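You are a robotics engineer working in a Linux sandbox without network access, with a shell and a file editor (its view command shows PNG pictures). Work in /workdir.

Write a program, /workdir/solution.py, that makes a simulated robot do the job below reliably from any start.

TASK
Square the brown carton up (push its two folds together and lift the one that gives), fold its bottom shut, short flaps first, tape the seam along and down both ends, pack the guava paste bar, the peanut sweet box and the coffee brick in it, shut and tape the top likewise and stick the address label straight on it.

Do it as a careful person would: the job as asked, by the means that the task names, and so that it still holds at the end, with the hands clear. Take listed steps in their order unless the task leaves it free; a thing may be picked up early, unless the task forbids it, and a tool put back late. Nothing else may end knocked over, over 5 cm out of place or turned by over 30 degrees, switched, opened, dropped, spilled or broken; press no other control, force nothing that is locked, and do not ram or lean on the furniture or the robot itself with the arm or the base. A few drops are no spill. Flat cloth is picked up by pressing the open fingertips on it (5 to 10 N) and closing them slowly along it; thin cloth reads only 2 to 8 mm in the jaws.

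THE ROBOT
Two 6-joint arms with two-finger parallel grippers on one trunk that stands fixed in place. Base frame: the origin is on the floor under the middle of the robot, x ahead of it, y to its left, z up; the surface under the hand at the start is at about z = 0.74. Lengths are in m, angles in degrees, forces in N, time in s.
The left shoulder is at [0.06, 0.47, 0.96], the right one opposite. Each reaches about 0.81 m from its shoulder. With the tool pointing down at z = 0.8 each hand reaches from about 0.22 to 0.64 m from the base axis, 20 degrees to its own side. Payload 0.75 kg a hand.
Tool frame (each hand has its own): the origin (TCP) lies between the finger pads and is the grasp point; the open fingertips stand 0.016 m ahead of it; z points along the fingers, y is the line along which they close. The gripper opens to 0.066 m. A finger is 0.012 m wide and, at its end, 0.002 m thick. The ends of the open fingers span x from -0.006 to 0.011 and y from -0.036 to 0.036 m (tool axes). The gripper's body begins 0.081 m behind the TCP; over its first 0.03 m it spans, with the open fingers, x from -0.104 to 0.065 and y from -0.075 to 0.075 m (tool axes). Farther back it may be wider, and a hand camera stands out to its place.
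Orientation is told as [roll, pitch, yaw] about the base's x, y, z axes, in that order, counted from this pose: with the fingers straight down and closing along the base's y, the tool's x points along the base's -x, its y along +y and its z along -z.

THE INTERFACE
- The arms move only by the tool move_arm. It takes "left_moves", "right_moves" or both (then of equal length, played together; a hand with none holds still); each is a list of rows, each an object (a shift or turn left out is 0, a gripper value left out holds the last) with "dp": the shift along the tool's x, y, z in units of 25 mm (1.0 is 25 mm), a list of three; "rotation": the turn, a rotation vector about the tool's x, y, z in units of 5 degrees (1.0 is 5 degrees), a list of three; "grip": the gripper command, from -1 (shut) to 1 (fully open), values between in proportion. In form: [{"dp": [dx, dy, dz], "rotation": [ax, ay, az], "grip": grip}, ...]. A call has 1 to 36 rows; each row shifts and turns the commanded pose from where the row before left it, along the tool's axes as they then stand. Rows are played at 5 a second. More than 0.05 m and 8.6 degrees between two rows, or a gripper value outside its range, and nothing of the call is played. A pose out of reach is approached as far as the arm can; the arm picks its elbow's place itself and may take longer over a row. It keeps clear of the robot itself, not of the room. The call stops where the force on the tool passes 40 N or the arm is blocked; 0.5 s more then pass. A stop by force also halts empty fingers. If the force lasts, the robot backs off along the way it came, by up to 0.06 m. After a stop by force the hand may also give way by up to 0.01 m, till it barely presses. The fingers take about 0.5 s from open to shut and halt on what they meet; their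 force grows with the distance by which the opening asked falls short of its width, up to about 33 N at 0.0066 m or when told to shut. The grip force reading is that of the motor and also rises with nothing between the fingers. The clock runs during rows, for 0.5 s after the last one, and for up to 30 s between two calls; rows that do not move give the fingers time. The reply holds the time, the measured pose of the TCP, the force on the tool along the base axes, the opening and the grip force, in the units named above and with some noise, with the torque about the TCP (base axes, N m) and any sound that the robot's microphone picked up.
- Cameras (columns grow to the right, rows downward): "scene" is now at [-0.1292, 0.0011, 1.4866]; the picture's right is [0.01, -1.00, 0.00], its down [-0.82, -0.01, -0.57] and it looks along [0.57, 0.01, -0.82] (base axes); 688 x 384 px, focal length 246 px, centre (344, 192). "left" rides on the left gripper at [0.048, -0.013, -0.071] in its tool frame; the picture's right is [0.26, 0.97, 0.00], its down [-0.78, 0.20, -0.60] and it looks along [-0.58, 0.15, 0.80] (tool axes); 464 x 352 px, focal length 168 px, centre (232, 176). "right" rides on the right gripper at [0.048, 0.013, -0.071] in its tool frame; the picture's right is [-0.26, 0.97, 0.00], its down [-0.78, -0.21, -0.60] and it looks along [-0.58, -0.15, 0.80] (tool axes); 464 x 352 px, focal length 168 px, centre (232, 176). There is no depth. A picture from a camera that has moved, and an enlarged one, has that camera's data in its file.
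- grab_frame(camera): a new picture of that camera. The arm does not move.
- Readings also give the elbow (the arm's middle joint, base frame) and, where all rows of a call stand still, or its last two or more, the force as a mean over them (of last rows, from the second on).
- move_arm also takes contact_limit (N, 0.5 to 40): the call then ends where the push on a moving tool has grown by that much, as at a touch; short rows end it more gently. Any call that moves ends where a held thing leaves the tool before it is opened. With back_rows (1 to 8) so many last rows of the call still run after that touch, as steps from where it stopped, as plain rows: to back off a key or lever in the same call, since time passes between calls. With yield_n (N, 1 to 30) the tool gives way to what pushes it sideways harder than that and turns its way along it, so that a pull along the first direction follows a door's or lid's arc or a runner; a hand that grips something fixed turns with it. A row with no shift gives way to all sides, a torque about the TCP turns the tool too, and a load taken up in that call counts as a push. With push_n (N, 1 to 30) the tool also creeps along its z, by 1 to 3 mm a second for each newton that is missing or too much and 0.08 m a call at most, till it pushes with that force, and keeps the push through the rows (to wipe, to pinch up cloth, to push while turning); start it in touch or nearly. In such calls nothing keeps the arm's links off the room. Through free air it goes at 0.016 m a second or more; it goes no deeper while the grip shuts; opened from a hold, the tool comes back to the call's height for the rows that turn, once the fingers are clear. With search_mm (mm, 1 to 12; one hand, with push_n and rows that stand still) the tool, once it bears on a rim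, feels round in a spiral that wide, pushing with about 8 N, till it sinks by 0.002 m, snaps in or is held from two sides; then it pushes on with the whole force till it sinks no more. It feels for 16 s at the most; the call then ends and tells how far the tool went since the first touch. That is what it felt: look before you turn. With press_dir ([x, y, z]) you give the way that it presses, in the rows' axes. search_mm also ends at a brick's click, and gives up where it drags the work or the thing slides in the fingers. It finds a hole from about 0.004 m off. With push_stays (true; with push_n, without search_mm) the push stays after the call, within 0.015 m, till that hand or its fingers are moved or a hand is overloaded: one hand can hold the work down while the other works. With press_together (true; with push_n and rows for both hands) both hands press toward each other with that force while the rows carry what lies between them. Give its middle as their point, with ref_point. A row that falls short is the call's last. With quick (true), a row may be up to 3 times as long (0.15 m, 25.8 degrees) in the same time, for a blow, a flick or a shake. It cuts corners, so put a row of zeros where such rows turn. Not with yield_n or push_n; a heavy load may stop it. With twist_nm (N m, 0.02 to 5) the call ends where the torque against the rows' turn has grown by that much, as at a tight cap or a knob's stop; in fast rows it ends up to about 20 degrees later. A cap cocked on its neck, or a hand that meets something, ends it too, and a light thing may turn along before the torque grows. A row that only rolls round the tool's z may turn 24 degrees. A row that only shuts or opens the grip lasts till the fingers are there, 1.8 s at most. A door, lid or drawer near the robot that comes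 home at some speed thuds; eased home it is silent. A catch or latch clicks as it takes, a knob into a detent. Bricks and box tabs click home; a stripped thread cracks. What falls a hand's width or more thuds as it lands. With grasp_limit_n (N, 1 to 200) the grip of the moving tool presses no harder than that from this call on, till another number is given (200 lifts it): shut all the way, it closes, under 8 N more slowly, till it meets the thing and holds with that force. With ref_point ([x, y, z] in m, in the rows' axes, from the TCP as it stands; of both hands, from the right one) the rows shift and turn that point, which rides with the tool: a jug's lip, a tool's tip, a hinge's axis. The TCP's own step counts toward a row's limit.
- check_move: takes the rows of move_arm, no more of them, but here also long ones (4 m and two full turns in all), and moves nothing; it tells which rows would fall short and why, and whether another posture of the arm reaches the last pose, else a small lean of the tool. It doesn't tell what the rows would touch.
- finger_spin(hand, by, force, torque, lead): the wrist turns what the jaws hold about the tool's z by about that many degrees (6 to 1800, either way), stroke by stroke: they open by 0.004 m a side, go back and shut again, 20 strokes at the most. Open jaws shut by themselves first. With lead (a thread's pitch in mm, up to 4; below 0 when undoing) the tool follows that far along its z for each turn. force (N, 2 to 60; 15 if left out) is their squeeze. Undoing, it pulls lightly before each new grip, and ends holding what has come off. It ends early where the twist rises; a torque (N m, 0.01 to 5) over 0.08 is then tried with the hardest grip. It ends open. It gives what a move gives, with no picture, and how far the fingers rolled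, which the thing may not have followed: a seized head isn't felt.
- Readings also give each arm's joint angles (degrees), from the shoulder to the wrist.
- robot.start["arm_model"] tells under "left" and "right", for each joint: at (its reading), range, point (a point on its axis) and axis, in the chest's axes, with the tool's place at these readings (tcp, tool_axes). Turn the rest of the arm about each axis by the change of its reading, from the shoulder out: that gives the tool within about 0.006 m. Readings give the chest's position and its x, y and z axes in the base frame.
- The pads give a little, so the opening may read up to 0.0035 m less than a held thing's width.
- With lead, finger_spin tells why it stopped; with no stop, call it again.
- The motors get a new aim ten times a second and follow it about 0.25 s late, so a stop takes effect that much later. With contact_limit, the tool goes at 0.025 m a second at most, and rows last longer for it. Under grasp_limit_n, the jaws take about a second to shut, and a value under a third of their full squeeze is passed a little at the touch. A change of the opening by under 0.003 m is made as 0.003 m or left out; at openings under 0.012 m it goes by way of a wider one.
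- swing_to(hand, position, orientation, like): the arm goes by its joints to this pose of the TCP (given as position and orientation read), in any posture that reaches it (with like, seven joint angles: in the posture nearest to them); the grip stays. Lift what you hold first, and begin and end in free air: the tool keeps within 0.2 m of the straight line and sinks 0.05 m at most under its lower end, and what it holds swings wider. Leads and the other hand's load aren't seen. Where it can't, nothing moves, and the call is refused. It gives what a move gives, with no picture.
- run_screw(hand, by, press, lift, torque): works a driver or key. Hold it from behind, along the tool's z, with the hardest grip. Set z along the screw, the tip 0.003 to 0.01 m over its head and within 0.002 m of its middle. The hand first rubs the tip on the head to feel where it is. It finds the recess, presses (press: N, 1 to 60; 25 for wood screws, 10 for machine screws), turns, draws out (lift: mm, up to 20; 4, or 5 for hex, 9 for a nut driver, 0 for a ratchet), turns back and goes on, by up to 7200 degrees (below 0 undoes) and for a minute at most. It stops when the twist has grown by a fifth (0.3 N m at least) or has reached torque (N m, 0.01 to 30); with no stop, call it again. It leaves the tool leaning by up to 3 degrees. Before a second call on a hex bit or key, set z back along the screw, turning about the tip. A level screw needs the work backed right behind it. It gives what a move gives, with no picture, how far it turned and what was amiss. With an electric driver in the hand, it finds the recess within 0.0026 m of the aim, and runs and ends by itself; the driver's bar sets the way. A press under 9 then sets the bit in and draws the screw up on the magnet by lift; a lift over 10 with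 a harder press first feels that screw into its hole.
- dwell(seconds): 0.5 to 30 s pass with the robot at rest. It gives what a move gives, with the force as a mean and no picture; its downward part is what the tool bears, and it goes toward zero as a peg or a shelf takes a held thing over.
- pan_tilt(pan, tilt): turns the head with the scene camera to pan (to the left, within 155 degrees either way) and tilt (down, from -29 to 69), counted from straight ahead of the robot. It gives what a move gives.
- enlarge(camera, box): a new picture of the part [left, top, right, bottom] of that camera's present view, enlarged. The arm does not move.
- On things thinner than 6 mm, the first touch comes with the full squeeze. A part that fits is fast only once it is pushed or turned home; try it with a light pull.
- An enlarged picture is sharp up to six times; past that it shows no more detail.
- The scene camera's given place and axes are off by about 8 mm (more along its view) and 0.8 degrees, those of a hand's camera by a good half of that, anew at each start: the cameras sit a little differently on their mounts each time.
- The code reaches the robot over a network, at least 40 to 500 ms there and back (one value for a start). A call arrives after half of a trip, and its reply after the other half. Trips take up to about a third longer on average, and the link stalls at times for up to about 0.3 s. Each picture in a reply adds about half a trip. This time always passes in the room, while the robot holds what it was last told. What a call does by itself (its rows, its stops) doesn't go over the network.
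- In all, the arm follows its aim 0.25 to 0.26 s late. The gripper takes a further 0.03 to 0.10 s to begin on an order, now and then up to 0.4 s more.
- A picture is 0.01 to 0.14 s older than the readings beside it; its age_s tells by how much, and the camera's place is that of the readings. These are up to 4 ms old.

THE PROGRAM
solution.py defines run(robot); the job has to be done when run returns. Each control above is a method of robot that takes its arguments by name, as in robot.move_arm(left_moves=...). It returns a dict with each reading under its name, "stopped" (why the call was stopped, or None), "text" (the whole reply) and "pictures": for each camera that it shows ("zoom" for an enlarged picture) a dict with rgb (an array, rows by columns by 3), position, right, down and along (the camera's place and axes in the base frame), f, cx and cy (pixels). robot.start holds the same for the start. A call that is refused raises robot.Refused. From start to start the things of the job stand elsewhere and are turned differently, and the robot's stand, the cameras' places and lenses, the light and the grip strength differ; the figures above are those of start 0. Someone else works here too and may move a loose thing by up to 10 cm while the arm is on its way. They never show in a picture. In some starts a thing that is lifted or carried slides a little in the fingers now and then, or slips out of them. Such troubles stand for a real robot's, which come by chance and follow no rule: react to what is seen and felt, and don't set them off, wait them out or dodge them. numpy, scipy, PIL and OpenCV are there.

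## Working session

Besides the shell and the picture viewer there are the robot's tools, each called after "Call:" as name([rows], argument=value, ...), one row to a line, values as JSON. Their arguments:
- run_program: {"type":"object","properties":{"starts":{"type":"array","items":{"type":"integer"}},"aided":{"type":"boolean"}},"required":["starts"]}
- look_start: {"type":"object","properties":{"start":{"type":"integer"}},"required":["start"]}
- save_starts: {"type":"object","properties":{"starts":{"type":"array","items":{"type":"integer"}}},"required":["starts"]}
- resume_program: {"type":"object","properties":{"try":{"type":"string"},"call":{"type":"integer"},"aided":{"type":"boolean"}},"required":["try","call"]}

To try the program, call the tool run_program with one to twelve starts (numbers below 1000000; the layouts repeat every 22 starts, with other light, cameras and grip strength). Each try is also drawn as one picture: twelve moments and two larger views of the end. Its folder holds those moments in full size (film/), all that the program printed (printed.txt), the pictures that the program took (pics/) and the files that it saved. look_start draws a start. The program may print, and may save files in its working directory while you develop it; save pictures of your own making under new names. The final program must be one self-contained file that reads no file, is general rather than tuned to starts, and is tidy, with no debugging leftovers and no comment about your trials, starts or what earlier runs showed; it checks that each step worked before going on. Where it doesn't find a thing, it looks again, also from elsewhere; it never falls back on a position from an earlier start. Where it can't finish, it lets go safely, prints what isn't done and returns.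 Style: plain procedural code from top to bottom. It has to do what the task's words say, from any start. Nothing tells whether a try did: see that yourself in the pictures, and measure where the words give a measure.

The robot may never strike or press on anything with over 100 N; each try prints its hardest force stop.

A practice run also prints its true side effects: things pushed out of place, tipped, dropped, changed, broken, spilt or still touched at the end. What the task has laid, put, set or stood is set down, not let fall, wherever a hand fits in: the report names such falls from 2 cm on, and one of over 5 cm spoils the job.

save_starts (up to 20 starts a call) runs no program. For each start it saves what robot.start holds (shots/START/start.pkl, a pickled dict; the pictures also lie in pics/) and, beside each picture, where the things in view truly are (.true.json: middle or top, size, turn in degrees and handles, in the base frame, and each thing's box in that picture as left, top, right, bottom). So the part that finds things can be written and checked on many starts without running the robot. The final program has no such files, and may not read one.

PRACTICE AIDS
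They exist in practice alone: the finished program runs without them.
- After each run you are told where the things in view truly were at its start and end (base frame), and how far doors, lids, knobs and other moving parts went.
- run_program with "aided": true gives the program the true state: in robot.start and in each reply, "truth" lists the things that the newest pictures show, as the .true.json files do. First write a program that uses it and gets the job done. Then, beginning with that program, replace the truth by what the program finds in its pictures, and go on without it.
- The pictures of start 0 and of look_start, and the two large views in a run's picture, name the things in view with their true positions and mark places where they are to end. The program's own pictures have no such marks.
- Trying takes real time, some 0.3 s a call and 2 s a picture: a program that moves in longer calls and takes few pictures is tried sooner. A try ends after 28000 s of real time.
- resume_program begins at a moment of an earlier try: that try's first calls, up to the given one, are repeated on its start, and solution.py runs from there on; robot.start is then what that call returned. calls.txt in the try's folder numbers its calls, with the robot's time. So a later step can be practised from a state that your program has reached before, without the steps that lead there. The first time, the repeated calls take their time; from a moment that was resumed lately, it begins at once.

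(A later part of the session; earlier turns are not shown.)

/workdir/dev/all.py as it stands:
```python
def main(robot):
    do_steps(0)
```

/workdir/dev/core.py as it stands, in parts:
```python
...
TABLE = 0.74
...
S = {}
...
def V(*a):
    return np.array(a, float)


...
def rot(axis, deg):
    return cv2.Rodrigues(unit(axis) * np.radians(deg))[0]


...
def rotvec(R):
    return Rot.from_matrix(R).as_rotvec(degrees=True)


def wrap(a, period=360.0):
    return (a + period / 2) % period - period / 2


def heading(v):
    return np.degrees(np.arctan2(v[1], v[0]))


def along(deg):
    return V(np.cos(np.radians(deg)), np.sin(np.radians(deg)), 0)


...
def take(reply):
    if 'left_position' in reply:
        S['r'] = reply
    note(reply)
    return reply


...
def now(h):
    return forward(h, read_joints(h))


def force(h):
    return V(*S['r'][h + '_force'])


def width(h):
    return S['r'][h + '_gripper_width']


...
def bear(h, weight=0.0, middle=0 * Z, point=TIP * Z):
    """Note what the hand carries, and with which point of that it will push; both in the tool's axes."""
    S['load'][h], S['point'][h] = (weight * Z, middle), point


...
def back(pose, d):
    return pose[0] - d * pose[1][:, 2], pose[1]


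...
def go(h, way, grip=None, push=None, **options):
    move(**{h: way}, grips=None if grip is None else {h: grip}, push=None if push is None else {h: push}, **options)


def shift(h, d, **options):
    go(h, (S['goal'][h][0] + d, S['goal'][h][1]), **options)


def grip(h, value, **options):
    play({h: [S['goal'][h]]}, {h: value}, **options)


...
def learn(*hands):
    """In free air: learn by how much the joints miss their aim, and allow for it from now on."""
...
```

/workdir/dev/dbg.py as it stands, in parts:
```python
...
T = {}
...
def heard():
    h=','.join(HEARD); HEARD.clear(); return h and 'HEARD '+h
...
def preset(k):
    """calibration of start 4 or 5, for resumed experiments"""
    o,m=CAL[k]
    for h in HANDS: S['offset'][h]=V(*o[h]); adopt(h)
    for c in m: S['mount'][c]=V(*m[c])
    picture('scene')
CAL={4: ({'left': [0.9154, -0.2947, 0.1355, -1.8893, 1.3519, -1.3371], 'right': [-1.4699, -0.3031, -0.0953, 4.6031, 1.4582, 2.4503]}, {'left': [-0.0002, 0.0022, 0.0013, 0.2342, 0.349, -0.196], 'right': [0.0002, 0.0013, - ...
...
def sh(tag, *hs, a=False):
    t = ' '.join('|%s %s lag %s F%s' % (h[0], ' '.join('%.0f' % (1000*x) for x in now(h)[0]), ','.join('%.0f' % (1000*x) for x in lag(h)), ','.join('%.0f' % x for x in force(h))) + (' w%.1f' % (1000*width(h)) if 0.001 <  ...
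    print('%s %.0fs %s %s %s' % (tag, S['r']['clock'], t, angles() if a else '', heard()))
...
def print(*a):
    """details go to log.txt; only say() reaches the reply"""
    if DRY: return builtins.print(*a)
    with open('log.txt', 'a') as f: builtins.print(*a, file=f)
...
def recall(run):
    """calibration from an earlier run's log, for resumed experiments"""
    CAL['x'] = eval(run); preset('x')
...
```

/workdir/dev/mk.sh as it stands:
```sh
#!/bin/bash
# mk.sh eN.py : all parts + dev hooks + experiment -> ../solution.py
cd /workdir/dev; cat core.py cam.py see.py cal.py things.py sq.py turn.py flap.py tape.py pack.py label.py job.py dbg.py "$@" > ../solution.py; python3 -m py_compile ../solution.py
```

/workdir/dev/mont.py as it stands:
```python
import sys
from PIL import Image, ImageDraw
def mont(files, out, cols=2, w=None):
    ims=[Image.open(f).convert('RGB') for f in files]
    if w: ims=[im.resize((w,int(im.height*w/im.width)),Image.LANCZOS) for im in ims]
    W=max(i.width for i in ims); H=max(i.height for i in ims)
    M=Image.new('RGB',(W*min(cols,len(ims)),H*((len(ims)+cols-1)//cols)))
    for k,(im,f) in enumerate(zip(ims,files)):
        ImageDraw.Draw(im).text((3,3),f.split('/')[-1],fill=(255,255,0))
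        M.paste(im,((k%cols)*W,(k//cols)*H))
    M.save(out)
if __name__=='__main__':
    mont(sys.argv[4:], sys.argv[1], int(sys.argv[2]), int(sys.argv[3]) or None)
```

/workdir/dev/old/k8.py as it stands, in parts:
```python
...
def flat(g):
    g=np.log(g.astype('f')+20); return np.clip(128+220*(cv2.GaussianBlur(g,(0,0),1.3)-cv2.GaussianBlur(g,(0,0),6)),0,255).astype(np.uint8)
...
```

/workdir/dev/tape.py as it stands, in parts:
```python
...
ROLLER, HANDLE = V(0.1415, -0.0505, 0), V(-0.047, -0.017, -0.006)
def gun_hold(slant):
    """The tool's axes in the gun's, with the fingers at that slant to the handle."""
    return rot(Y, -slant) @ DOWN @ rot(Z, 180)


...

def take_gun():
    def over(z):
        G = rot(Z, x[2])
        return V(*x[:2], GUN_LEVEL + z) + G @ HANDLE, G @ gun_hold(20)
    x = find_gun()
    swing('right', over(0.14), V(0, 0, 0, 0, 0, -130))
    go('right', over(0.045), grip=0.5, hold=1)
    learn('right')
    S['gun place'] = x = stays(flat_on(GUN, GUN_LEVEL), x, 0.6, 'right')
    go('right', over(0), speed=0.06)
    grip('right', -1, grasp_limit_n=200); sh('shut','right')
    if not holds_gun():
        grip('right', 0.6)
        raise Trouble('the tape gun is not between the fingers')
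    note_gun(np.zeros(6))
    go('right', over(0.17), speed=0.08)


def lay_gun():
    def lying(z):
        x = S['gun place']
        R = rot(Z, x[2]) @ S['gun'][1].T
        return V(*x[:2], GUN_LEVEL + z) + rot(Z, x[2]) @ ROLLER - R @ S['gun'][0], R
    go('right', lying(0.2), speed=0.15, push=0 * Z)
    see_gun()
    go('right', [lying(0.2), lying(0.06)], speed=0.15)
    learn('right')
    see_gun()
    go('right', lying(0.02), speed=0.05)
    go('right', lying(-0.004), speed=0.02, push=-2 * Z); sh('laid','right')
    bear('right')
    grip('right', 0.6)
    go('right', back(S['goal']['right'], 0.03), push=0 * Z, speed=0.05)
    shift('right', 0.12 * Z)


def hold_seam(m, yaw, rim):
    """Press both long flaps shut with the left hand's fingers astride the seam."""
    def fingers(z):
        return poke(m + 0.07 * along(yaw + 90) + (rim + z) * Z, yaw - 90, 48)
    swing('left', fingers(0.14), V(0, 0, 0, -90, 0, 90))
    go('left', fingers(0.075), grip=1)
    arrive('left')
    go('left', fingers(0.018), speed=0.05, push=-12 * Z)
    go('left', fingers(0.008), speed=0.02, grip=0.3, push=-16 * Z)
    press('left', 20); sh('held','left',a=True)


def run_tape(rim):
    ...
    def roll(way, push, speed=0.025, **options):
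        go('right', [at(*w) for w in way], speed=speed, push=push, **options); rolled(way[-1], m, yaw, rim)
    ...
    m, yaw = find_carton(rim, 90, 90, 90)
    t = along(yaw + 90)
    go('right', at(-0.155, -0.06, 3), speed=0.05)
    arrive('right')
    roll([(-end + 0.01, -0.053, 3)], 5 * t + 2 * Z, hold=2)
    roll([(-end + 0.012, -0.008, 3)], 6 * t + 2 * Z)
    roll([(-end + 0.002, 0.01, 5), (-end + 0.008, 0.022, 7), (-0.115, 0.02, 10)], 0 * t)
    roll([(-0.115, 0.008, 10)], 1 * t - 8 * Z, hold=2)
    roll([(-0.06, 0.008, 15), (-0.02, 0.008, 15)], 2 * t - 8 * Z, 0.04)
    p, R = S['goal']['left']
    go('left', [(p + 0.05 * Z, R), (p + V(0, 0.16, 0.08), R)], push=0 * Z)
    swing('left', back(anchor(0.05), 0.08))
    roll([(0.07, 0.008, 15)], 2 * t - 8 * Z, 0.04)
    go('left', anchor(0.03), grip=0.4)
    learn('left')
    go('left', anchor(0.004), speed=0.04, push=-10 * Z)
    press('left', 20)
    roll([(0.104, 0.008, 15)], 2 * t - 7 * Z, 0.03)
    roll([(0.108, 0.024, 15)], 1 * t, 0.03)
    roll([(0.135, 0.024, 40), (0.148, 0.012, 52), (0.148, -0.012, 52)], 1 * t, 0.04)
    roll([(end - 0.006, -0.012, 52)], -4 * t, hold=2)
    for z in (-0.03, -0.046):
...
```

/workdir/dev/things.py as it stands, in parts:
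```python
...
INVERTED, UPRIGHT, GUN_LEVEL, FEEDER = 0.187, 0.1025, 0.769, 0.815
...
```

Call:
run_program(starts=[5,8,7], aided=true)

```text
start 5: the program ran to its end; ended at 393 s after 247 calls; force stops 0; side effects: none; picture: runs/102_start5/film.png
truly, at the start (base frame, m): brown carton middle [0.386, 0.149, 0.742], turned -90.0 degrees; guava paste bar middle [0.328, 0.419, 0.759], turned 126.0 degrees; brown carton inside top [0.342, 0.149, 0.828], turned -90.0 degrees; peanut sweet box middle [0.555, 0.333, 0.759], turned -58.0 degrees; coffee brick middle [0.679, 0.294, 0.761], turned -110.0 degrees; address label middle [0.41, -0.486, 0.815], turned -89.0 degrees; brown carton left wall middle [0.386, 0.184, 0.749], turned to 2.0 degrees (shut 90.0, open 0.0); brown carton left top flap middle [0.476, 0.185, 0.749], turned to 0.0 degrees (shut 90.0, open 0.0); brown carton left bottom flap middle [0.296, 0.184, 0.749], turned to 0.0 degrees (shut 90.0, open 0.0); brown carton back bottom flap middle [0.293, -0.021, 0.752], turned to 0.0 degrees (shut 90.0, open 0.0); brown carton front top flap middle [0.48, 0.149, 0.742], turned to 0.0 degrees (shut 90.0, open 0.0); brown carton back wall middle [0.387, -0.021, 0.752], turned to 178.0 degrees (shut 90.0, open 0.0); brown carton front bottom flap middle [0.293, 0.148, 0.742], turned to 0.0 degrees (shut 90.0, open 0.0); brown carton back top flap middle [0.481, -0.02, 0.752], turned to 0.0 degrees (shut 90.0, open 0.0)
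truly, at the end (base frame, m): brown carton middle [0.365, -0.123, 0.876], turned -29.0 degrees; guava paste bar middle [0.328, 0.419, 0.759], turned 126.0 degrees; brown carton inside top [0.408, -0.047, 0.921], turned -29.0 degrees; peanut sweet box middle [0.555, 0.333, 0.759], turned -58.0 degrees; coffee brick middle [0.679, 0.294, 0.761], turned -110.0 degrees; address label middle [0.41, -0.486, 0.815], turned -89.0 degrees; label feeder middle [0.436, -0.485, 0.777], turned -89.0 degrees; red tape gun middle [0.497, -0.302, 0.769], turned 0.0 degrees
truly, parts that move: brown carton left wall turns from 90 (shut) to 0 (open) degrees: 2 at the start, 2 to 135 on the way, 89.6 at the end; brown carton left top flap turns from 90 (shut) to 0 (open) degrees: 0 at the start, 0 to 0 on the way, 0 at the end; brown carton left bottom flap turns from 90 (shut) to 0 (open) degrees: 0 at the start, 0 to 143.3 on the way, 90.2 at the end; brown carton back bottom flap turns from 90 (shut) to 0 (open) degrees: 0 at the start, 0 to 90.3 on the way, 90.3 at the end; brown carton front top flap turns from 90 (shut) to 0 (open) degrees: 0 at the start, -10.2 to 0 on the way, -7.9 at the end; brown carton back wall turns from 90 (shut) to 0 (open) degrees: 178 at the start, 45 to 178 on the way, 90.4 at the end; brown carton front bottom flap turns from 90 (shut) to 0 (open) degrees: 0 at the start, 0 to 90.3 on the way, 90.2 at the end; brown carton back top flap turns from 90 (shut) to 0 (open) degrees: 0 at the start, -2.1 to 3.7 on the way, 1.4 at the end
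TROUBLE #246 393s the tape is not all along the seam and down both ends | tape:1173
ABORT step 6 SystemExit('trouble')

start 8: the program ran to its end; ended at 388 s after 231 calls; force stops 1, the hardest at 49 N; side effects: yd gun is still touched; picture: runs/102_start8/film.png
truly, at the start (base frame, m): guava paste bar middle [0.333, 0.36, 0.759], turned 71.0 degrees; brown carton inside top [0.431, 0.159, 0.828], turned -94.0 degrees; peanut sweet box middle [0.588, 0.356, 0.759], turned 13.0 degrees; coffee brick middle [0.45, 0.427, 0.761], turned -115.0 degrees; address label middle [0.508, -0.48, 0.815], turned -55.0 degrees; brown carton back bottom flap middle [0.369, -0.007, 0.752], turned to 0.0 degrees (shut 90.0, open 0.0); brown carton back wall middle [0.462, -0.014, 0.752], turned to 178.0 degrees (shut 90.0, open 0.0); brown carton left bottom flap middle [0.388, 0.197, 0.749], turned to 0.0 degrees (shut 90.0, open 0.0); brown carton back top flap middle [0.556, -0.021, 0.752], turned to 0.0 degrees (shut 90.0, open 0.0); brown carton left wall middle [0.478, 0.19, 0.749], turned to 2.0 degrees (shut 90.0, open 0.0); brown carton front bottom flap middle [0.382, 0.162, 0.742], turned to 0.0 degrees (shut 90.0, open 0.0); red tape gun middle [0.503, -0.261, 0.769], turned 1.0 degrees; brown carton left top flap middle [0.567, 0.184, 0.749], turned to 0.0 degrees (shut 90.0, open 0.0)
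truly, at the end (base frame, m): brown carton middle [0.376, -0.12, 0.875], turned -27.0 degrees; guava paste bar middle [0.333, 0.36, 0.759], turned 71.0 degrees; brown carton inside top [0.415, -0.043, 0.921], turned -27.0 degrees; peanut sweet box middle [0.588, 0.356, 0.759], turned 13.0 degrees; coffee brick middle [0.45, 0.427, 0.761], turned -115.0 degrees; address label middle [0.508, -0.48, 0.815], turned -55.0 degrees; red tape gun middle [0.508, -0.257, 0.797], turned 1.0 degrees; brown carton front top flap middle [0.373, -0.126, 0.782], turned to -10.3 degrees (shut 90.0, open 0.0); brown carton right top flap middle [0.524, -0.096, 0.786], turned to 0.1 degrees (shut 90.0, open 0.0); brown carton right wall middle [0.524, -0.097, 0.876], turned to 89.8 degrees (shut 90.0, open 0.0); label feeder middle [0.529, -0.466, 0.777], turned -55.0 degrees; brown carton front bottom flap middle [0.395, -0.082, 0.926], turned to 90.1 degrees (shut 90.0, open 0.0); brown carton right bottom flap middle [0.485, -0.078, 0.923], turned to 90.0 degrees (shut 90.0, open 0.0); brown carton back bottom flap middle [0.434, -0.004, 0.927], turned to 90.3 degrees (shut 90.0, open 0.0); brown carton left bottom flap middle [0.344, -0.007, 0.923], turned to 90.0 degrees (shut 90.0, open 0.0); brown carton back wall middle [0.454, 0.035, 0.876], turned to 90.2 degrees (shut 90.0, open 0.0)
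truly, parts that move: brown carton back bottom flap turns from 90 (shut) to 0 (open) degrees: 0 at the start, 0 to 90.3 on the way, 90.3 at the end; brown carton back wall turns from 90 (shut) to 0 (open) degrees: 178 at the start, 45 to 178 on the way, 90.2 at the end; brown carton left bottom flap turns from 90 (shut) to 0 (open) degrees: 0 at the start, 0 to 140.9 on the way, 90 at the end; brown carton back top flap turns from 90 (shut) to 0 (open) degrees: 0 at the start, -2 to 5.3 on the way, 2.1 at the end; brown carton left wall turns from 90 (shut) to 0 (open) degrees: 2 at the start, 2 to 135 on the way, 89.8 at the end; brown carton front bottom flap turns from 90 (shut) to 0 (open) degrees: 0 at the start, -0.1 to 90.3 on the way, 90.1 at the end; brown carton left top flap turns from 90 (shut) to 0 (open) degrees: 0 at the start, 0 to 0 on the way, 0 at the end; brown carton front top flap turns from 90 (shut) to 0 (open) degrees: 0 at the start, -13.7 to 1.9 on the way, -10.3 at the end
TROUBLE #230 388s a move was cut short (stopped in row 3 (right hand): the force on the tool passed its limit at 49 N (the readings are from after the stop)) | tape:1171 lay_gun:1079
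ABORT step 6 SystemExit('trouble')

start 7: the program ran to its end; ended at 255 s after 144 calls; force stops 0; side effects: none; picture: runs/102_start7/film.png
truly, at the start (base frame, m): brown carton middle [0.45, 0.095, 0.742], turned -83.0 degrees; guava paste bar middle [0.316, 0.414, 0.759], turned 84.0 degrees; brown carton inside top [0.406, 0.09, 0.828], turned -83.0 degrees; peanut sweet box middle [0.42, 0.452, 0.759], turned 100.0 degrees; coffee brick middle [0.518, 0.393, 0.761], turned -95.0 degrees; address label middle [0.484, -0.43, 0.815], turned -83.0 degrees; brown carton back bottom flap middle [0.377, -0.085, 0.752], turned to 0.0 degrees (shut 90.0, open 0.0); brown carton back wall middle [0.47, -0.074, 0.752], turned to 178.0 degrees (shut 90.0, open 0.0); brown carton front bottom flap middle [0.357, 0.084, 0.742], turned to 0.0 degrees (shut 90.0, open 0.0); brown carton left bottom flap middle [0.357, 0.119, 0.749], turned to 0.0 degrees (shut 90.0, open 0.0); brown carton left wall middle [0.446, 0.13, 0.749], turned to 2.0 degrees (shut 90.0, open 0.0); brown carton back top flap middle [0.563, -0.063, 0.752], turned to 0.0 degrees (shut 90.0, open 0.0); brown carton front top flap middle [0.543, 0.106, 0.742], turned to 0.0 degrees (shut 90.0, open 0.0); brown carton left top flap middle [0.536, 0.14, 0.749], turned to 0.0 degrees (shut 90.0, open 0.0); red tape gun middle [0.496, -0.256, 0.769], turned -5.0 degrees; leaflet middle [0.742, 0.103, 0.873], turned -82.0 degrees
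truly, at the end (base frame, m): brown carton middle [0.309, -0.151, 0.876], turned -95.0 degrees; guava paste bar middle [0.316, 0.414, 0.759], turned 84.0 degrees; brown carton inside top [0.394, -0.158, 0.923], turned -95.0 degrees; peanut sweet box middle [0.42, 0.452, 0.759], turned 100.0 degrees; coffee brick middle [0.518, 0.393, 0.761], turned -95.0 degrees; address label middle [0.484, -0.43, 0.815], turned -83.0 degrees; brown carton right wall middle [0.385, -0.28, 0.878], turned to 89.9 degrees (shut 90.0, open 0.0); brown carton left wall middle [0.405, -0.037, 0.878], turned to 89.9 degrees (shut 90.0, open 0.0); brown carton left top flap middle [0.407, -0.037, 0.788], turned to -0.0 degrees (shut 90.0, open 0.0); brown carton right top flap middle [0.388, -0.28, 0.788], turned to -0.1 degrees (shut 90.0, open 0.0); brown carton right bottom flap middle [0.387, -0.237, 0.93], turned to 83.8 degrees (shut 90.0, open 0.0); brown carton left bottom flap middle [0.4, -0.08, 0.93], turned to 83.5 degrees (shut 90.0, open 0.0); brown carton back wall middle [0.482, -0.165, 0.88], turned to 90.1 degrees (shut 90.0, open 0.0); brown carton front bottom flap middle [0.307, -0.151, 0.97], turned to 0.9 degrees (shut 90.0, open 0.0); brown carton front top flap middle [0.304, -0.151, 0.783], turned to -8.6 degrees (shut 90.0, open 0.0); brown carton back top flap middle [0.483, -0.166, 0.787], turned to 1.0 degrees (shut 90.0, open 0.0)
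truly, parts that move: brown carton back bottom flap turns from 90 (shut) to 0 (open) degrees: 0 at the start, 0 to 53.1 on the way, 22.8 at the end; brown carton back wall turns from 90 (shut) to 0 (open) degrees: 178 at the start, 45 to 178 on the way, 90.1 at the end; brown carton front bottom flap turns from 90 (shut) to 0 (open) degrees: 0 at the start, 0 to 3.4 on the way, 0.9 at the end; brown carton left bottom flap turns from 90 (shut) to 0 (open) degrees: 0 at the start, 0 to 140.4 on the way, 83.5 at the end; brown carton left wall turns from 90 (shut) to 0 (open) degrees: 2 at the start, 2 to 135 on the way, 89.9 at the end; brown carton back top flap turns from 90 (shut) to 0 (open) degrees: 0 at the start, -2.3 to 1 on the way, 1 at the end; brown carton front top flap turns from 90 (shut) to 0 (open) degrees: 0 at the start, -8.6 to 1.2 on the way, -8.6 at the end; brown carton left top flap turns from 90 (shut) to 0 (open) degrees: 0 at the start, 0 to 0 on the way, -0 at the end
TROUBLE #143 254s a move was cut short (left hand out of reach, approached as far as the arm can) | start_long:950 carry:870
ABORT step 4 SystemExit('trouble')
```

```bash
cd /workdir/dev && cat > lg.sh <<'E'
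#!/bin/bash
# lg.sh run start first [last]: log of these steps, without the routine sightings
awk -v a="$3" -v b="${4:-99}" '/^STEP/{k=$2} k>=a&&k<=b' /workdir/runs/$1_start$2/log.txt | grep -v '^sightings' | grep -vE 'seen.*moved \[ *-?[0-3] +-?[0-3] +-?[0-2]( +-?[0-2])?\] vis (0.[6-9]|1).*col (0.9|1)' | sed 's/  */ /g' | cut -c1-${W:-170}
E
chmod +x lg.sh; ./lg.sh 102 7 1 | grep -v 'clamp\|seen \(red\|ora\|gre\)'; echo; ./lg.sh 102 5 3; echo;  ./lg.sh 102 8 3 | grep -v roll;  ./lg.sh 102 8 1 1 | grep 'upright\|press'
```

```text
STEP 1 #38 66s squaring the carton up 
 seen brown1 scene [447 87 7] moved [4 3 7] vis 0.99 col 0.97 spilt 0.01
 room [0.447 0.089 6.72 ] [ 0.003 -0.029] [0.435 0.129 5. ] [0.042 0.01 ]
onflat 82s |l 431 174 766 lag 3,-1,-2 F-10,8,17 |r 472 -144 770 lag -2,0,-5 F-2,-2,14 in[407, 89, 828] -83.0 
slid 86s |l 429 214 767 lag -4,-2,-3 F6,-5,-2 |r 455 -104 770 lag -3,0,-6 F-4,-6,6 in[402, 130, 829] -86.0 
 seen brown1 scene [446 130 3] moved [13 -2 3] vis 0.98 col 0.97 spilt 0.00
 room [0.446 0.13 3.21 ] [0.041 0.009] [0.446 0.13 3.21 ] [0.041 0.009]
table 100s |l 438 268 759 lag -0,1,2 F2,-1,6 |r 489 -170 766 lag -0,2,5 F2,2,7 
squeezed 104s |l 437 262 759 lag 1,-2,1 F2,18,4 |r 492 -152 767 lag -4,-5,4 F2,-17,10 in[402, 134, 830] -86.0 
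 7 416 0 4.6
 14 416 2 12.4
 24 416 8 21.7
 36 416 25 35.9
 50 416 79 62.6
 62 416 92 69.4
 72 416 97 72.6
upright5 116s |l 416 138 780 lag 4,1,5 F1,4,0 |r 424 -93 923 lag -8,-7,-8 F0,-5,10 lw=98 in[369, -3, 843] -90.0 
press 118s |l 416 137 781 lag 4,2,4 F0,3,-1 |r 427 -90 921 lag -11,-10,-6 F2,-3,14 lw=100 in[371, -4, 843] -90.0 
over 132s |r 417 27 879 lag 3,0,6 F3,5,10 lw=135 in[363, 9, 829] -88.0 
 seen brown1 scene [397 -4 -2 92] moved [ 0 -11 -2 2] vis 0.97 col 0.99 spilt 0.09
square 139s lw=92 in[355, 1, 828] -92.0 
 seen brown5 scene [425 2 -1] moved [ 5 2 -1] vis 0.97 col 0.99 spilt 0.10
STEP 2 #108 171s folding the bottom short flaps [ 0.4249 0.0024 -0.6089]
short 196s |l 420 92 906 lag 4,5,-1 F-0,-7,7 |r 433 -92 917 lag -8,1,-12 F1,5,4 lbf=140 rbf=136 in[425, 7, 921] -90.0 
shorts 200s lbf=84 rbf=73 in[425, 8, 921] -90.0 
STEP 3 #119 200s starting a bottom long flap [0.4246 0.0028 0.162 ]
pinch 218s |l 510 97 936 lag 1,1,1 F0,-0,8 w2.9 |r 511 -91 935 lag 0,1,2 F2,2,8 w2.9 lbf=97 rbf=98 lw=88 in[428, 10, 921] -90.0 
leant 223s |l 506 96 954 lag -5,2,-21 F5,-5,20 w2.2 |r 507 -92 952 lag -6,2,-20 F8,5,24 w2.5 bbf=53 lbf=120 rbf=114 lw=88 in[443, 10, 928] -90.0 
started 236s bbf=24 lbf=84 rbf=84 in[398, -103, 939] -93.0 
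STEP 4 #139 247s starting a bottom long flap [0.4243 0.0035 0.1324]
 seen brown5 scene [ 393 -162 -4] moved [ -31 -165 -4] vis 0.97 col 0.99 spilt 0.12
 !reach left [0.5172 0.0306 0.8838] [-29. 73. 16. -56. 92. 90.]
[('left hand out of reach, approached as far as the arm can', 'row 2 (row 2: joint 2 at its end (1 is at the shoulder); short by 0.012 m and 0.0 degrees)')]
 stop: left hand out of reach, approached as far as the arm can
TROUBLE #143 254s a move was cut short (left hand out of reach, approached as far as the arm can) | start_long:950 carry:870
at 254s |l 492 17 863 lag 0,0,0 F10,-6,-1 |r 289 -322 877 lag 0,0,0 F-5,-1,2 
ABORT step 4 SystemExit('trouble') 

STEP 3 #107 155s starting a bottom long flap [ 0.4183 0.0012 -0.5203]
pinch 171s |l 503 94 934 lag 2,-1,3 F-3,2,4 w2.6 |r 503 -95 933 lag 2,1,4 F-3,-1,6 w2.6 lbf=102 rbf=103 in[413, 0, 921] -90.0 
leant 175s |l 500 94 952 lag -5,0,-19 F6,-5,22 w2.3 |r 498 -96 951 lag -2,2,-18 F4,3,22 w2.6 bbf=53 lbf=138 rbf=118 in[427, -1, 927] -91.0 
started 187s bbf=27 lbf=86 rbf=87 in[402, -2, 921] -91.0 
STEP 4 #127 198s starting a bottom long flap [ 0.4183 -0.0004 0.103 ]
 seen brown5 scene [399 -3 -1] moved [-19 -2 -1] vis 0.98 col 0.98 spilt 0.05
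carried 207s |l 490 125 830 lag -1,-1,0 F-9,5,2 |r 352 -121 833 lag 0,-1,-0 F-5,-5,2 bbf=27 lbf=86 rbf=87 ftf=-8 in[413, 2, 921] -89.0 
 seen brown5 scene [410 1 2] moved [-10 1 2] vis 0.98 col 0.98 spilt 0.07
pinch 220s |l 322 96 937 lag -1,-3,0 F-0,-0,4 w2.6 |r 326 -96 935 lag 1,1,2 F-3,-1,6 w2.6 bbf=27 lbf=96 rbf=98 ftf=-8 in[408, 2, 923] -89.0 
leant 224s |l 341 96 947 lag -11,-2,-14 F-4,5,19 w3.0 |r 346 -96 946 lag -11,2,-13 F-3,-4,18 w2.6 bbf=27 fbf=50 lbf=111 rbf=111 ftf=-6 in[413, 2, 926] -89.0 
started 237s bbf=27 fbf=26 lbf=86 rbf=86 ftf=-9 in[420, 7, 921] -89.0 
STEP 5 #155 243s folding the bottom long flaps [0.4103 0.0015 1.5919]
 seen brown5 scene [418 7 1] moved [ 8 6 -1] vis 0.98 col 0.98 spilt 0.08
carried 257s |l 340 79 832 lag 0,1,-1 F4,-3,-7 |r 476 -162 833 lag -2,2,0 F-5,-4,4 lbf=86 rbf=86 ftf=-10 in[402, -41, 921] -30.0 
 seen brown5 scene [406 -43 63] moved [-4 -3 0] vis 0.92 col 0.98 spilt 0.12
fold90 f9 273s |l 420 -10 945 lag -0,1,-4 F6,-6,14 |r 392 -79 944 lag 2,1,-3 F-3,-2,10 ftf=-7 in[403, -44, 921] -30.0 
longs 289s in[404, -44, 921] -30.0 
STEP 6 #182 289s taping the bottom [ 0.4062 -0.043 62.5094]
 seen red3 scene [ 501 -307 -5] moved [0 8 5] vis 1.00 col 0.98 spilt 0.12
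 seen red3 right [ 498 -305 -6] moved [-4 2 -1] vis 1.00 col 0.98 spilt 0.00
shut 296s |r 448 -317 762 lag 1,-0,1 F-0,1,4 w21.8 
 gun [ 5.411 -1.306 -1.979 -0.465 -2.24 0.864] [0.812 0.892 0.176]
held 315s |l 334 -12 946 lag 0,0,0 F-1,0,21 w42.9 ftf=-7 br[360, -119, 876] -31.0 
 roll -126,-53,3 at -121,1,-55 F -10,8,-5 w22.1 
 roll -124,-8,3 at -111,6,-5 F 1,-12,-10 w23.1 HEARD rip, rip
 roll -115,20,10 at -113,0,15 F -7,16,1 w21.8 HEARD rip
 roll -115,8,10 at -119,-1,8 F -8,13,5 w21.8 
 roll -20,8,15 at -6,0,14 F -2,10,6 w22.4 HEARD rip
 roll 70,8,15 at 83,-2,14 F -2,-3,0 w22.4 HEARD snap
 roll 104,8,15 at 116,2,14 F -2,-8,-1 w22.4 
 roll 108,24,15 at 118,-0,22 F -1,-9,-9 w21.8 
 roll 148,-12,52 at 150,-1,-11 F 0,-0,-1 w21.8 
 roll 130,-12,52 at 136,5,-5 F 15,10,-2 w22.4 
 roll 128,-30,52 at 131,3,-21 F 8,-0,1 w23.1 
 roll 128,-46,52 at 130,3,-37 F 7,-0,0 w23.1 
 roll 128,-46,44 at 128,3,-40 F 14,12,-4 w23.4 
 roll 128,-46,38 at 128,3,-40 F 13,11,-5 w23.4 
 roll 128,-46,32 at 129,4,-40 F 12,10,-3 w23.4 
 roll 130,35,55 at 127,0,36 F 3,2,-9 w23.4 
 roll -120,35,30 at -126,-5,37 F 2,-10,-9 w22.8 
 gun [ 8.758 -0.846 1.466 -5.195 1.59 6.293] [0.86 0.964 0.213]
 gun [ 9.218 -1.254 3.087 -5.092 2.276 5.816] [0.864 0.953 0.203]
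laid 383s |r 446 -316 758 lag -5,-2,-3 F-4,-2,4 w21.8 
 seen brown5 scene [412 -49 62] moved [ 6 -1 -1] vis 0.95 col 0.98 spilt 0.05
 tape [np.float64(0.3333333333333333), np.float64(0.0), np.float64(0.5)]
TROUBLE #246 393s the tape is not all along the seam and down both ends | tape:1173
at 393s |l 384 529 1096 lag 2,-2,2 F2,1,1 w45.9 |r 386 -528 1097 lag 0,0,1 F6,-1,3 w52.8 
ABORT step 6 SystemExit('trouble') 

STEP 3 #107 164s starting a bottom long flap [0.4221 0.0041 0.0881]
pinch 180s |l 508 99 935 lag 1,-0,2 F2,-1,6 w2.7 |r 509 -90 934 lag 1,1,3 F8,3,10 w2.7 lbf=104 rbf=104 in[419, 5, 921] -89.0 
leant 184s |l 506 99 956 lag -6,-1,-23 F6,-3,24 w2.4 |r 507 -90 954 lag -6,0,-22 F8,5,22 w2.5 bbf=53 lbf=129 rbf=130 in[435, 5, 928] -89.0 
started 197s bbf=27 lbf=84 rbf=87 in[407, 1, 921] -89.0 
STEP 4 #127 206s starting a bottom long flap [0.4228 0.0042 0.2617]
 seen brown5 scene [403 1 0] moved [-20 -3 0] vis 0.86 col 0.98 spilt 0.10
 seen brown5 scene [410 1 0] moved [7 0 0] vis 0.85 col 0.99 spilt 0.14
pinch 218s |l 318 98 938 lag -2,-3,-1 F2,1,9 w2.7 |r 318 -94 938 lag -2,1,-1 F-0,-2,6 w2.5 bbf=27 lbf=96 rbf=92 ftf=-10 in[403, 1, 921] -90.0 
leant 222s |l 336 98 949 lag -11,-3,-16 F-5,5,19 w2.9 |r 336 -94 947 lag -10,1,-15 F-5,-5,18 w2.7 bbf=27 fbf=50 lbf=108 rbf=111 ftf=-8 in[406, 1, 926] -90.0 
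started 235s bbf=27 fbf=26 lbf=86 rbf=86 in[413, 9, 921] -90.0 
STEP 5 #147 241s folding the bottom long flaps [0.4027 0.0012 0.18 ]
 seen brown5 scene [403 9 0] moved [0 8 0] vis 0.88 col 0.97 spilt 0.12
carried 257s |l 340 80 832 lag 0,-0,-2 F-0,-0,1 |r 471 -160 828 lag 3,-0,5 F5,2,-5 lbf=86 rbf=86 ftf=-11 in[404, -39, 921] -27.0 
fold90 f10 275s |l 423 -8 947 lag 1,2,-6 F2,-2,14 |r 397 -76 945 lag 0,0,-4 F-0,-1,12 btf=3 ftf=-12 in[409, -39, 920] -28.0 
longs 290s in[409, -39, 921] -28.0 
STEP 6 #176 290s taping the bottom [ 0.4097 -0.0412 62.2735]
 seen brown5 scene [414 -41 62] moved [5 0 0] vis 0.90 col 0.99 spilt 0.16
 seen red3 right [ 504 -260 0] moved [-4 1 0] vis 1.00 col 0.98 spilt 0.01
shut 298s |r 456 -276 762 lag 1,-1,1 F-4,-3,4 w21.7 
 gun [-9.708 0.334 24.141 -0.529 -8.902 0.298] [0.926 0.93 0.149]
held 318s |l 339 -7 948 lag 0,0,0 F1,-2,22 w42.9 ftf=-10 br[368, -116, 876] -28.0 
 seen brown5 scene [409 -48 64] moved [-5 -8 2] vis 0.69 col 0.98 spilt 0.05
 gun [-12.268 -0.969 16.624 -0.881 -23.974 -0.607] [0.675 0.886 0.194]
 gun [-10.846 -2.002 22.091 -0.55 -22.95 -0.308] [0.806 0.902 0.184]
 stop: row 3 (right hand): passed its limit at 49 N 
TROUBLE #230 388s a move was cut short (stopped in row 3 (right hand): the force on the tool passed its limit at 49 N (the readings are from after the stop)) | tape:1171 
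at 388s |l 384 527 1096 lag 2,0,3 F1,-0,1 w46.0 |r 442 -275 812 lag 0,0,0 F2,0,3 w21.7 
ABORT step 6 SystemExit('trouble') 
upright5 86s |l 421 147 777 lag -1,-8,8 F1,5,-2 |r 427 -98 922 lag -11,-3,-7 F-0,-7,11 lw=94 in[369, 0, 841] -87.0 
upright7 86s |l 414 138 779 lag 6,1,6 F0,3,-2 |r 422 -91 922 lag -6,-10,-7 F-2,-4,10 lw=100 in[363, -9, 842] -87.0 
press 89s |l 412 136 779 lag 8,2,6 F1,3,-2 |r 420 -83 920 lag -4,-17,-5 F0,-1,14 lw=104 in[362, -11, 842] -87.0 
```

```bash
cd /workdir/runs && python3 /workdir/dev/mont.py /tmp/m.png 3 560 102_start5/s*tape*.png 102_start5/s*far*.png 102_start8/s*trouble.png 102_start7/s*trouble.png 102_start7/film/0[9]* 102_start7/film/10*
```

```text
(no output)
```

View /tmp/m.png

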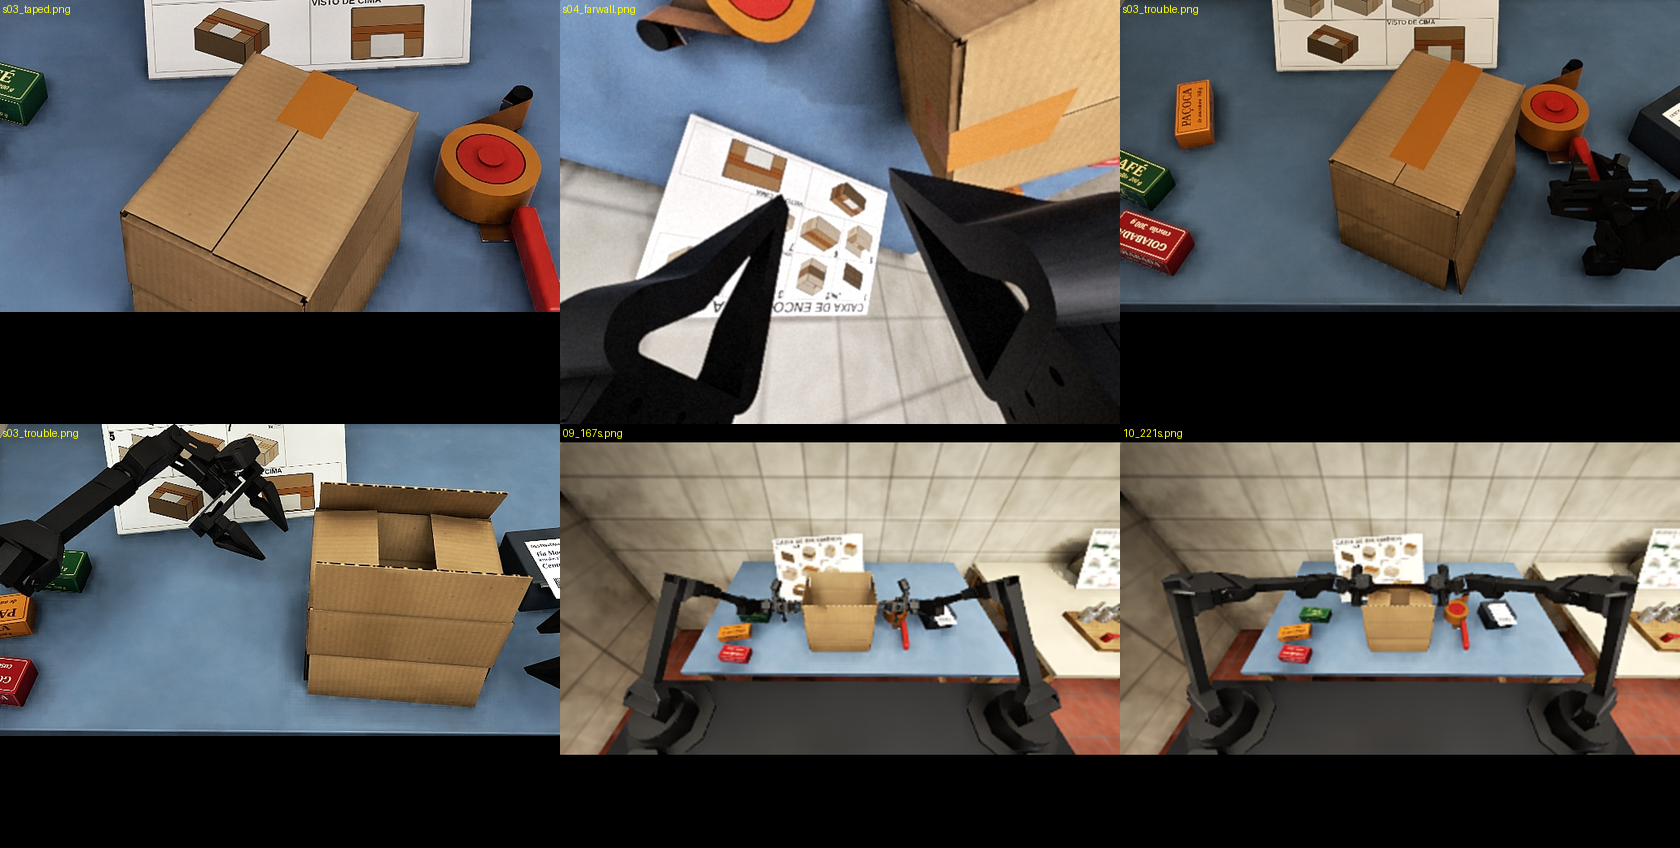

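```bash
cd /workdir/dev
cat > res.sh <<'E'
#!/bin/bash
# res.sh 'python body' run:start:step ... : build a solution that resumes at the beginning of those steps
cd /workdir/dev; body="$1"; shift
python3 - "$body" "$@" > e_res.py <<'P'
import sys,re
print('RES=[')
for a in sys.argv[2:]:
    run,start,step=a.split(':'); log=open(f'../runs/{run}_start{start}/log.txt').read()
    cal=re.findall(r'CAL (.*)',log)[-1]; m=re.findall(r'STEP %s #(\d+) (\d+)s[^\[\n]*(\[.*\])?'%step,log)[0]
    print('(%s,%s,%r,%s),'%(m[1],step,cal,[float(v) for v in m[2].strip('[]').split()])); print(f'{run}_start{start} call {m[0]} ({m[1]} s)',file=sys.stderr)
print(''']
def main(robot):
    t,step,cal,c=min(RES,key=lambda r:abs(r[0]-S['r']['clock'])); recall(cal); print('sightings CAL',cal); S['calls']=int(CALL) if 'CALL' in globals() else 0
    if c: S['carton']=V(*c)''')
print('    '+sys.argv[1].replace('\n','\n    '))
P
./mk.sh $EXTRA e_res.py
E
chmod +x res.sh; cat >> dbg.py <<'E'
def gun_truth():
    for cam in ('scene','right','left'):
        take(S['robot'].grab_frame(camera=cam)); t=T.get('red tape gun')
        if t and t['at']==S['r']['clock']: break
    else: print('  gun unseen')
    c=V(*t['centre'])
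    if t['tilt']<2: return c, rot(Z,t['yaw'])
    G0=now('right')[1]@S['gun'][1]
    def res(v):
        G=Rot.from_rotvec(v).as_matrix()@G0
        return np.r_[(G@V(-0.0954,-0.0173,0)-(V(*t['handles'][0])-c))/0.001,(np.degrees(np.arccos(G[2,2]))-t['tilt'])/0.5,wrap(heading(G[:,0])-t['yaw'])*np.hypot(*G[:2,0])/0.5]
    return c, Rot.from_rotvec(least_squares(res,np.zeros(3)).x).as_matrix()@G0
def box_now():
    t=T['brown carton']; ts=[T[k] for k in ('left wall','right wall','back wall') if k in T]
    if T['left wall']['at']==T.get('right wall',{'at':0})['at']>t['at']:
        a=[T[k] for k in ('left wall','right wall')]; m=(V(*a[0]['centre'])+V(*a[1]['centre']))/2; return V(m[0],m[1],TABLE), wrap(heading(V(*a[0]['centre'])-m)-90-45,180)+45
    o=max(ts,key=lambda v:v['at']); yaw=wrap(t['yaw']+90-45,180)+45; c=V(*t['centre']); n=along(yaw)*np.sign((V(*o['centre'])-c)@along(yaw))
    return V(*(c+0.0867*n)[:2],TABLE), yaw
def gs(w,m,yaw,rim):
    """true roller in the box's axes; twist of the gun in the grip about its own handle, pivot and roller axes"""
    h=heard(); c,G=gun_truth(); mt,yt=box_now(); B=np.stack([along(yaw+90),along(yaw),Z],1); p,R=now('right'); f=lambda v:','.join('%.0f'%x for x in v)
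    r=(c+G@ROLLER-mt-(rim+0.002)*Z)@np.stack([along(yt+90),along(yt),Z],1)
    print('   roll %.0f,%.0f,%.0f fk %s true %s psi%.0f axis %s twist %s F %s w%.1f box %s %s'%(1000*w[0],1000*w[1],w[2],f(1000*(p+R@S['gun'][0]-m-(rim+0.002)*Z)@B),f(1000*r),np.degrees(np.arctan2(-G[:,0]@B[:,0],-G[2,0])),f(np.degrees(V(G[:,2]@along(yt+90),G[2,2]))),f(rotvec(S['gun'][1].T@R.T@G)),f(force('right')@B),1000*width('right'),f([*(1000*(mt-m)@B)[:2],yt-yaw]),h))
E
python3 - <<'E'
s=open('tape.py').read()
s=s.replace('''    roll([(-0.06, 0.008, 15), (-0.02, 0.008, 15)], 2 * t - 8 * Z, 0.04)
''','''    for e in (-0.09, -0.065, -0.04, -0.015):
        roll([(e, 0.008, 15)], 2 * t - 8 * Z, 0.04)
''').replace('''    roll([(0.07, 0.008, 15)], 2 * t - 8 * Z, 0.04)
''','''    for e in (0.01, 0.04, 0.07):
        roll([(e, 0.008, 15)], 2 * t - 8 * Z, 0.04)
''')
a=s.index('def lay_gun'); b=s.index('def hold_seam')
s=s[:a]+'''def lay_gun():
    """Lay the gun back, nose first; it pivots in the fingers till it lies flat."""
    def over(z):
        return gun_grasp(S['gun place'], z, 28)
    go('right', [over(0.22), over(0.13)], speed=0.15, push=0 * Z)
    learn('right')
    go('right', over(0.015), speed=0.06)
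    go('right', over(0.015), push_n=7, press_dir=list(over(0)[1].T @ -Z), hold=10); sh('laid','right')
    bear('right')
    grip('right', 0.6)
    go('right', back(S['goal']['right'], 0.03), speed=0.05)
    shift('right', 0.12 * Z)


'''+s[b:]
s=s.replace('''def take_gun():
    def over(z):
        G = rot(Z, x[2])
        return V(*x[:2], GUN_LEVEL + z) + G @ HANDLE, G @ gun_hold(20)
''','''def gun_grasp(x, z, slant):
    return V(*x[:2], GUN_LEVEL + z) + rot(Z, x[2]) @ HANDLE, rot(Z, x[2]) @ gun_hold(slant)


def take_gun():
    def over(z):
        return gun_grasp(x, z, 20)
''')
open('tape.py','w').write(s)
E
./res.sh 'globals()["rolled"]=gs
do_steps(step,step)' 102:5:6 102:8:6
```

```text
102_start5 call 182 (289 s)
102_start8 call 176 (290 s)
```

Call:
resume_program(try="102_start5", call=182, aided=true)

```text
start 5: the program ran to its end; ended at 294 s after 7 calls; force stops 0; side effects: none; picture: runs/103_start5/film.png
truly, at the start (base frame, m): brown carton middle [0.386, 0.149, 0.742], turned -90.0 degrees; guava paste bar middle [0.328, 0.419, 0.759], turned 126.0 degrees; brown carton inside top [0.342, 0.149, 0.828], turned -90.0 degrees; peanut sweet box middle [0.555, 0.333, 0.759], turned -58.0 degrees; coffee brick middle [0.679, 0.294, 0.761], turned -110.0 degrees; address label middle [0.41, -0.486, 0.815], turned -89.0 degrees; brown carton left wall middle [0.386, 0.184, 0.749], turned to 2.0 degrees (shut 90.0, open 0.0); brown carton left top flap middle [0.476, 0.185, 0.749], turned to 0.0 degrees (shut 90.0, open 0.0); brown carton left bottom flap middle [0.296, 0.184, 0.749], turned to 0.0 degrees (shut 90.0, open 0.0); brown carton back bottom flap middle [0.293, -0.021, 0.752], turned to 0.0 degrees (shut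 90.0, open 0.0); brown carton front top flap middle [0.48, 0.149, 0.742], turned to 0.0 degrees (shut 90.0, open 0.0); brown carton back wall middle [0.387, -0.021, 0.752], turned to 178.0 degrees (shut 90.0, open 0.0); brown carton front bottom flap middle [0.293, 0.148, 0.742], turned to 0.0 degrees (shut 90.0, open 0.0); brown carton back top flap middle [0.481, -0.02, 0.752], turned to 0.0 degrees (shut 90.0, open 0.0)
truly, at the end (base frame, m): brown carton middle [0.359, -0.119, 0.876], turned -30.0 degrees; guava paste bar middle [0.328, 0.419, 0.759], turned 126.0 degrees; peanut sweet box middle [0.555, 0.333, 0.759], turned -58.0 degrees; coffee brick middle [0.679, 0.294, 0.761], turned -110.0 degrees; address label middle [0.41, -0.486, 0.815], turned -89.0 degrees; red tape gun middle [0.495, -0.309, 0.769], turned -5.0 degrees; label feeder middle [0.436, -0.485, 0.777], turned -89.0 degrees; brown carton front top flap middle [0.357, -0.123, 0.783], turned to -6.3 degrees (shut 90.0, open 0.0); brown carton right top flap middle [0.509, -0.106, 0.786], turned to -0.0 degrees (shut 90.0, open 0.0); brown carton right bottom flap middle [0.472, -0.084, 0.925], turned to 87.9 degrees (shut 90.0, open 0.0); brown carton front bottom flap middle [0.376, -0.09, 0.953], turned to 52.5 degrees (shut 90.0, open 0.0); brown carton back top flap middle [0.448, 0.029, 0.783], turned to 0.9 degrees (shut 90.0, open 0.0); brown carton back bottom flap middle [0.431, 0.0, 0.953], turned to 52.5 degrees (shut 90.0, open 0.0); brown carton left bottom flap middle [0.335, -0.005, 0.925], turned to 87.9 degrees (shut 90.0, open 0.0); brown carton back wall middle [0.448, 0.03, 0.876], turned to 90.6 degrees (shut 90.0, open 0.0); brown carton left top flap middle [0.299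, 0.017, 0.786], turned to 0.0 degrees (shut 90.0, open 0.0)
truly, parts that move: brown carton left wall turns from 90 (shut) to 0 (open) degrees: 2 at the start, 2 to 135 on the way, 89.4 at the end; brown carton left top flap turns from 90 (shut) to 0 (open) degrees: 0 at the start, 0 to 0 on the way, 0 at the end; brown carton left bottom flap turns from 90 (shut) to 0 (open) degrees: 0 at the start, 0 to 143.9 on the way, 87.9 at the end; brown carton back bottom flap turns from 90 (shut) to 0 (open) degrees: 0 at the start, 0 to 90.3 on the way, 52.5 at the end; brown carton front top flap turns from 90 (shut) to 0 (open) degrees: 0 at the start, -19.4 to 1.5 on the way, -6.3 at the end; brown carton back wall turns from 90 (shut) to 0 (open) degrees: 178 at the start, 45 to 178 on the way, 90.6 at the end; brown carton front bottom flap turns from 90 (shut) to 0 (open) degrees: 0 at the start, 0 to 90.3 on the way, 52.5 at the end; brown carton back top flap turns from 90 (shut) to 0 (open) degrees: 0 at the start, -4.2 to 0.9 on the way, 0.9 at the end
ABORT step 6 KeyError('right') tape:1170 take_gun:1061 stays:674 confirm:632 close_up:419
```

```bash
cd /workdir/dev && ./lg.sh 103 5 0
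```

```text
STEP 6 #0 289s taping the bottom [ 0.4062 -0.043 62.5094]
 seen brown5 scene [408 -47 62] moved [ 2 -4 0] vis 0.96 col 0.98 spilt 0.06
 seen red3 scene [ 501 -307 -5] moved [-1 7 5] vis 1.00 col 0.97 spilt 0.12
ABORT step 6 KeyError('right') tape:1170 take_gun:1061 stays:674 confirm:632 close_up:419
```

```bash
cd /workdir/dev && sed -i "s/^    picture('scene')$/    for c in m: picture(c)/" dbg.py && ./res.sh 'globals()["rolled"]=gs
do_steps(step,step)' 102:5:6 102:8:6
```

```text
102_start5 call 182 (289 s)
102_start8 call 176 (290 s)
```

Call:
resume_program(try="102_start5", call=182, aided=true)

```text
start 5: the program ran to its end; ended at 400 s after 91 calls; force stops 0; side effects: none; picture: runs/104_start5/film.png
truly, at the start (base frame, m): brown carton middle [0.386, 0.149, 0.742], turned -90.0 degrees; guava paste bar middle [0.328, 0.419, 0.759], turned 126.0 degrees; brown carton inside top [0.342, 0.149, 0.828], turned -90.0 degrees; peanut sweet box middle [0.555, 0.333, 0.759], turned -58.0 degrees; coffee brick middle [0.679, 0.294, 0.761], turned -110.0 degrees; address label middle [0.41, -0.486, 0.815], turned -89.0 degrees; brown carton left wall middle [0.386, 0.184, 0.749], turned to 2.0 degrees (shut 90.0, open 0.0); brown carton left top flap middle [0.476, 0.185, 0.749], turned to 0.0 degrees (shut 90.0, open 0.0); brown carton left bottom flap middle [0.296, 0.184, 0.749], turned to 0.0 degrees (shut 90.0, open 0.0); brown carton back bottom flap middle [0.293, -0.021, 0.752], turned to 0.0 degrees (shut 90.0, open 0.0); brown carton front top flap middle [0.48, 0.149, 0.742], turned to 0.0 degrees (shut 90.0, open 0.0); brown carton back wall middle [0.387, -0.021, 0.752], turned to 178.0 degrees (shut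 90.0, open 0.0); brown carton front bottom flap middle [0.293, 0.148, 0.742], turned to 0.0 degrees (shut 90.0, open 0.0); brown carton back top flap middle [0.481, -0.02, 0.752], turned to 0.0 degrees (shut 90.0, open 0.0)
truly, at the end (base frame, m): brown carton middle [0.362, -0.119, 0.876], turned -30.0 degrees; guava paste bar middle [0.328, 0.419, 0.759], turned 126.0 degrees; brown carton inside top [0.405, -0.044, 0.921], turned -30.0 degrees; peanut sweet box middle [0.555, 0.333, 0.759], turned -58.0 degrees; coffee brick middle [0.679, 0.294, 0.761], turned -110.0 degrees; address label middle [0.41, -0.486, 0.815], turned -89.0 degrees; label feeder middle [0.436, -0.485, 0.777], turned -89.0 degrees; red tape gun middle [0.5, -0.309, 0.769], turned -6.0 degrees
truly, parts that move: brown carton left wall turns from 90 (shut) to 0 (open) degrees: 2 at the start, 2 to 90 on the way, 90 at the end; brown carton left top flap turns from 90 (shut) to 0 (open) degrees: 0 at the start, 0 to 0 on the way, 0 at the end; brown carton left bottom flap turns from 90 (shut) to 0 (open) degrees: 0 at the start, 0 to 90.2 on the way, 89.7 at the end; brown carton back bottom flap turns from 90 (shut) to 0 (open) degrees: 0 at the start, 0 to 90.3 on the way, 90 at the end; brown carton front top flap turns from 90 (shut) to 0 (open) degrees: 0 at the start, -12.3 to 0 on the way, -7.5 at the end; brown carton back wall turns from 90 (shut) to 0 (open) degrees: 178 at the start, 90 to 178 on the way, 90 at the end; brown carton front bottom flap turns from 90 (shut) to 0 (open) degrees: 0 at the start, 0 to 90.3 on the way, 90 at the end; brown carton back top flap turns from 90 (shut) to 0 (open) degrees: 0 at the start, 0 to 1.2 on the way, 1.2 at the end
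TROUBLE #87 400s the tape is not all along the seam and down both ends | tape:1174
ABORT step 6 SystemExit('trouble')
```

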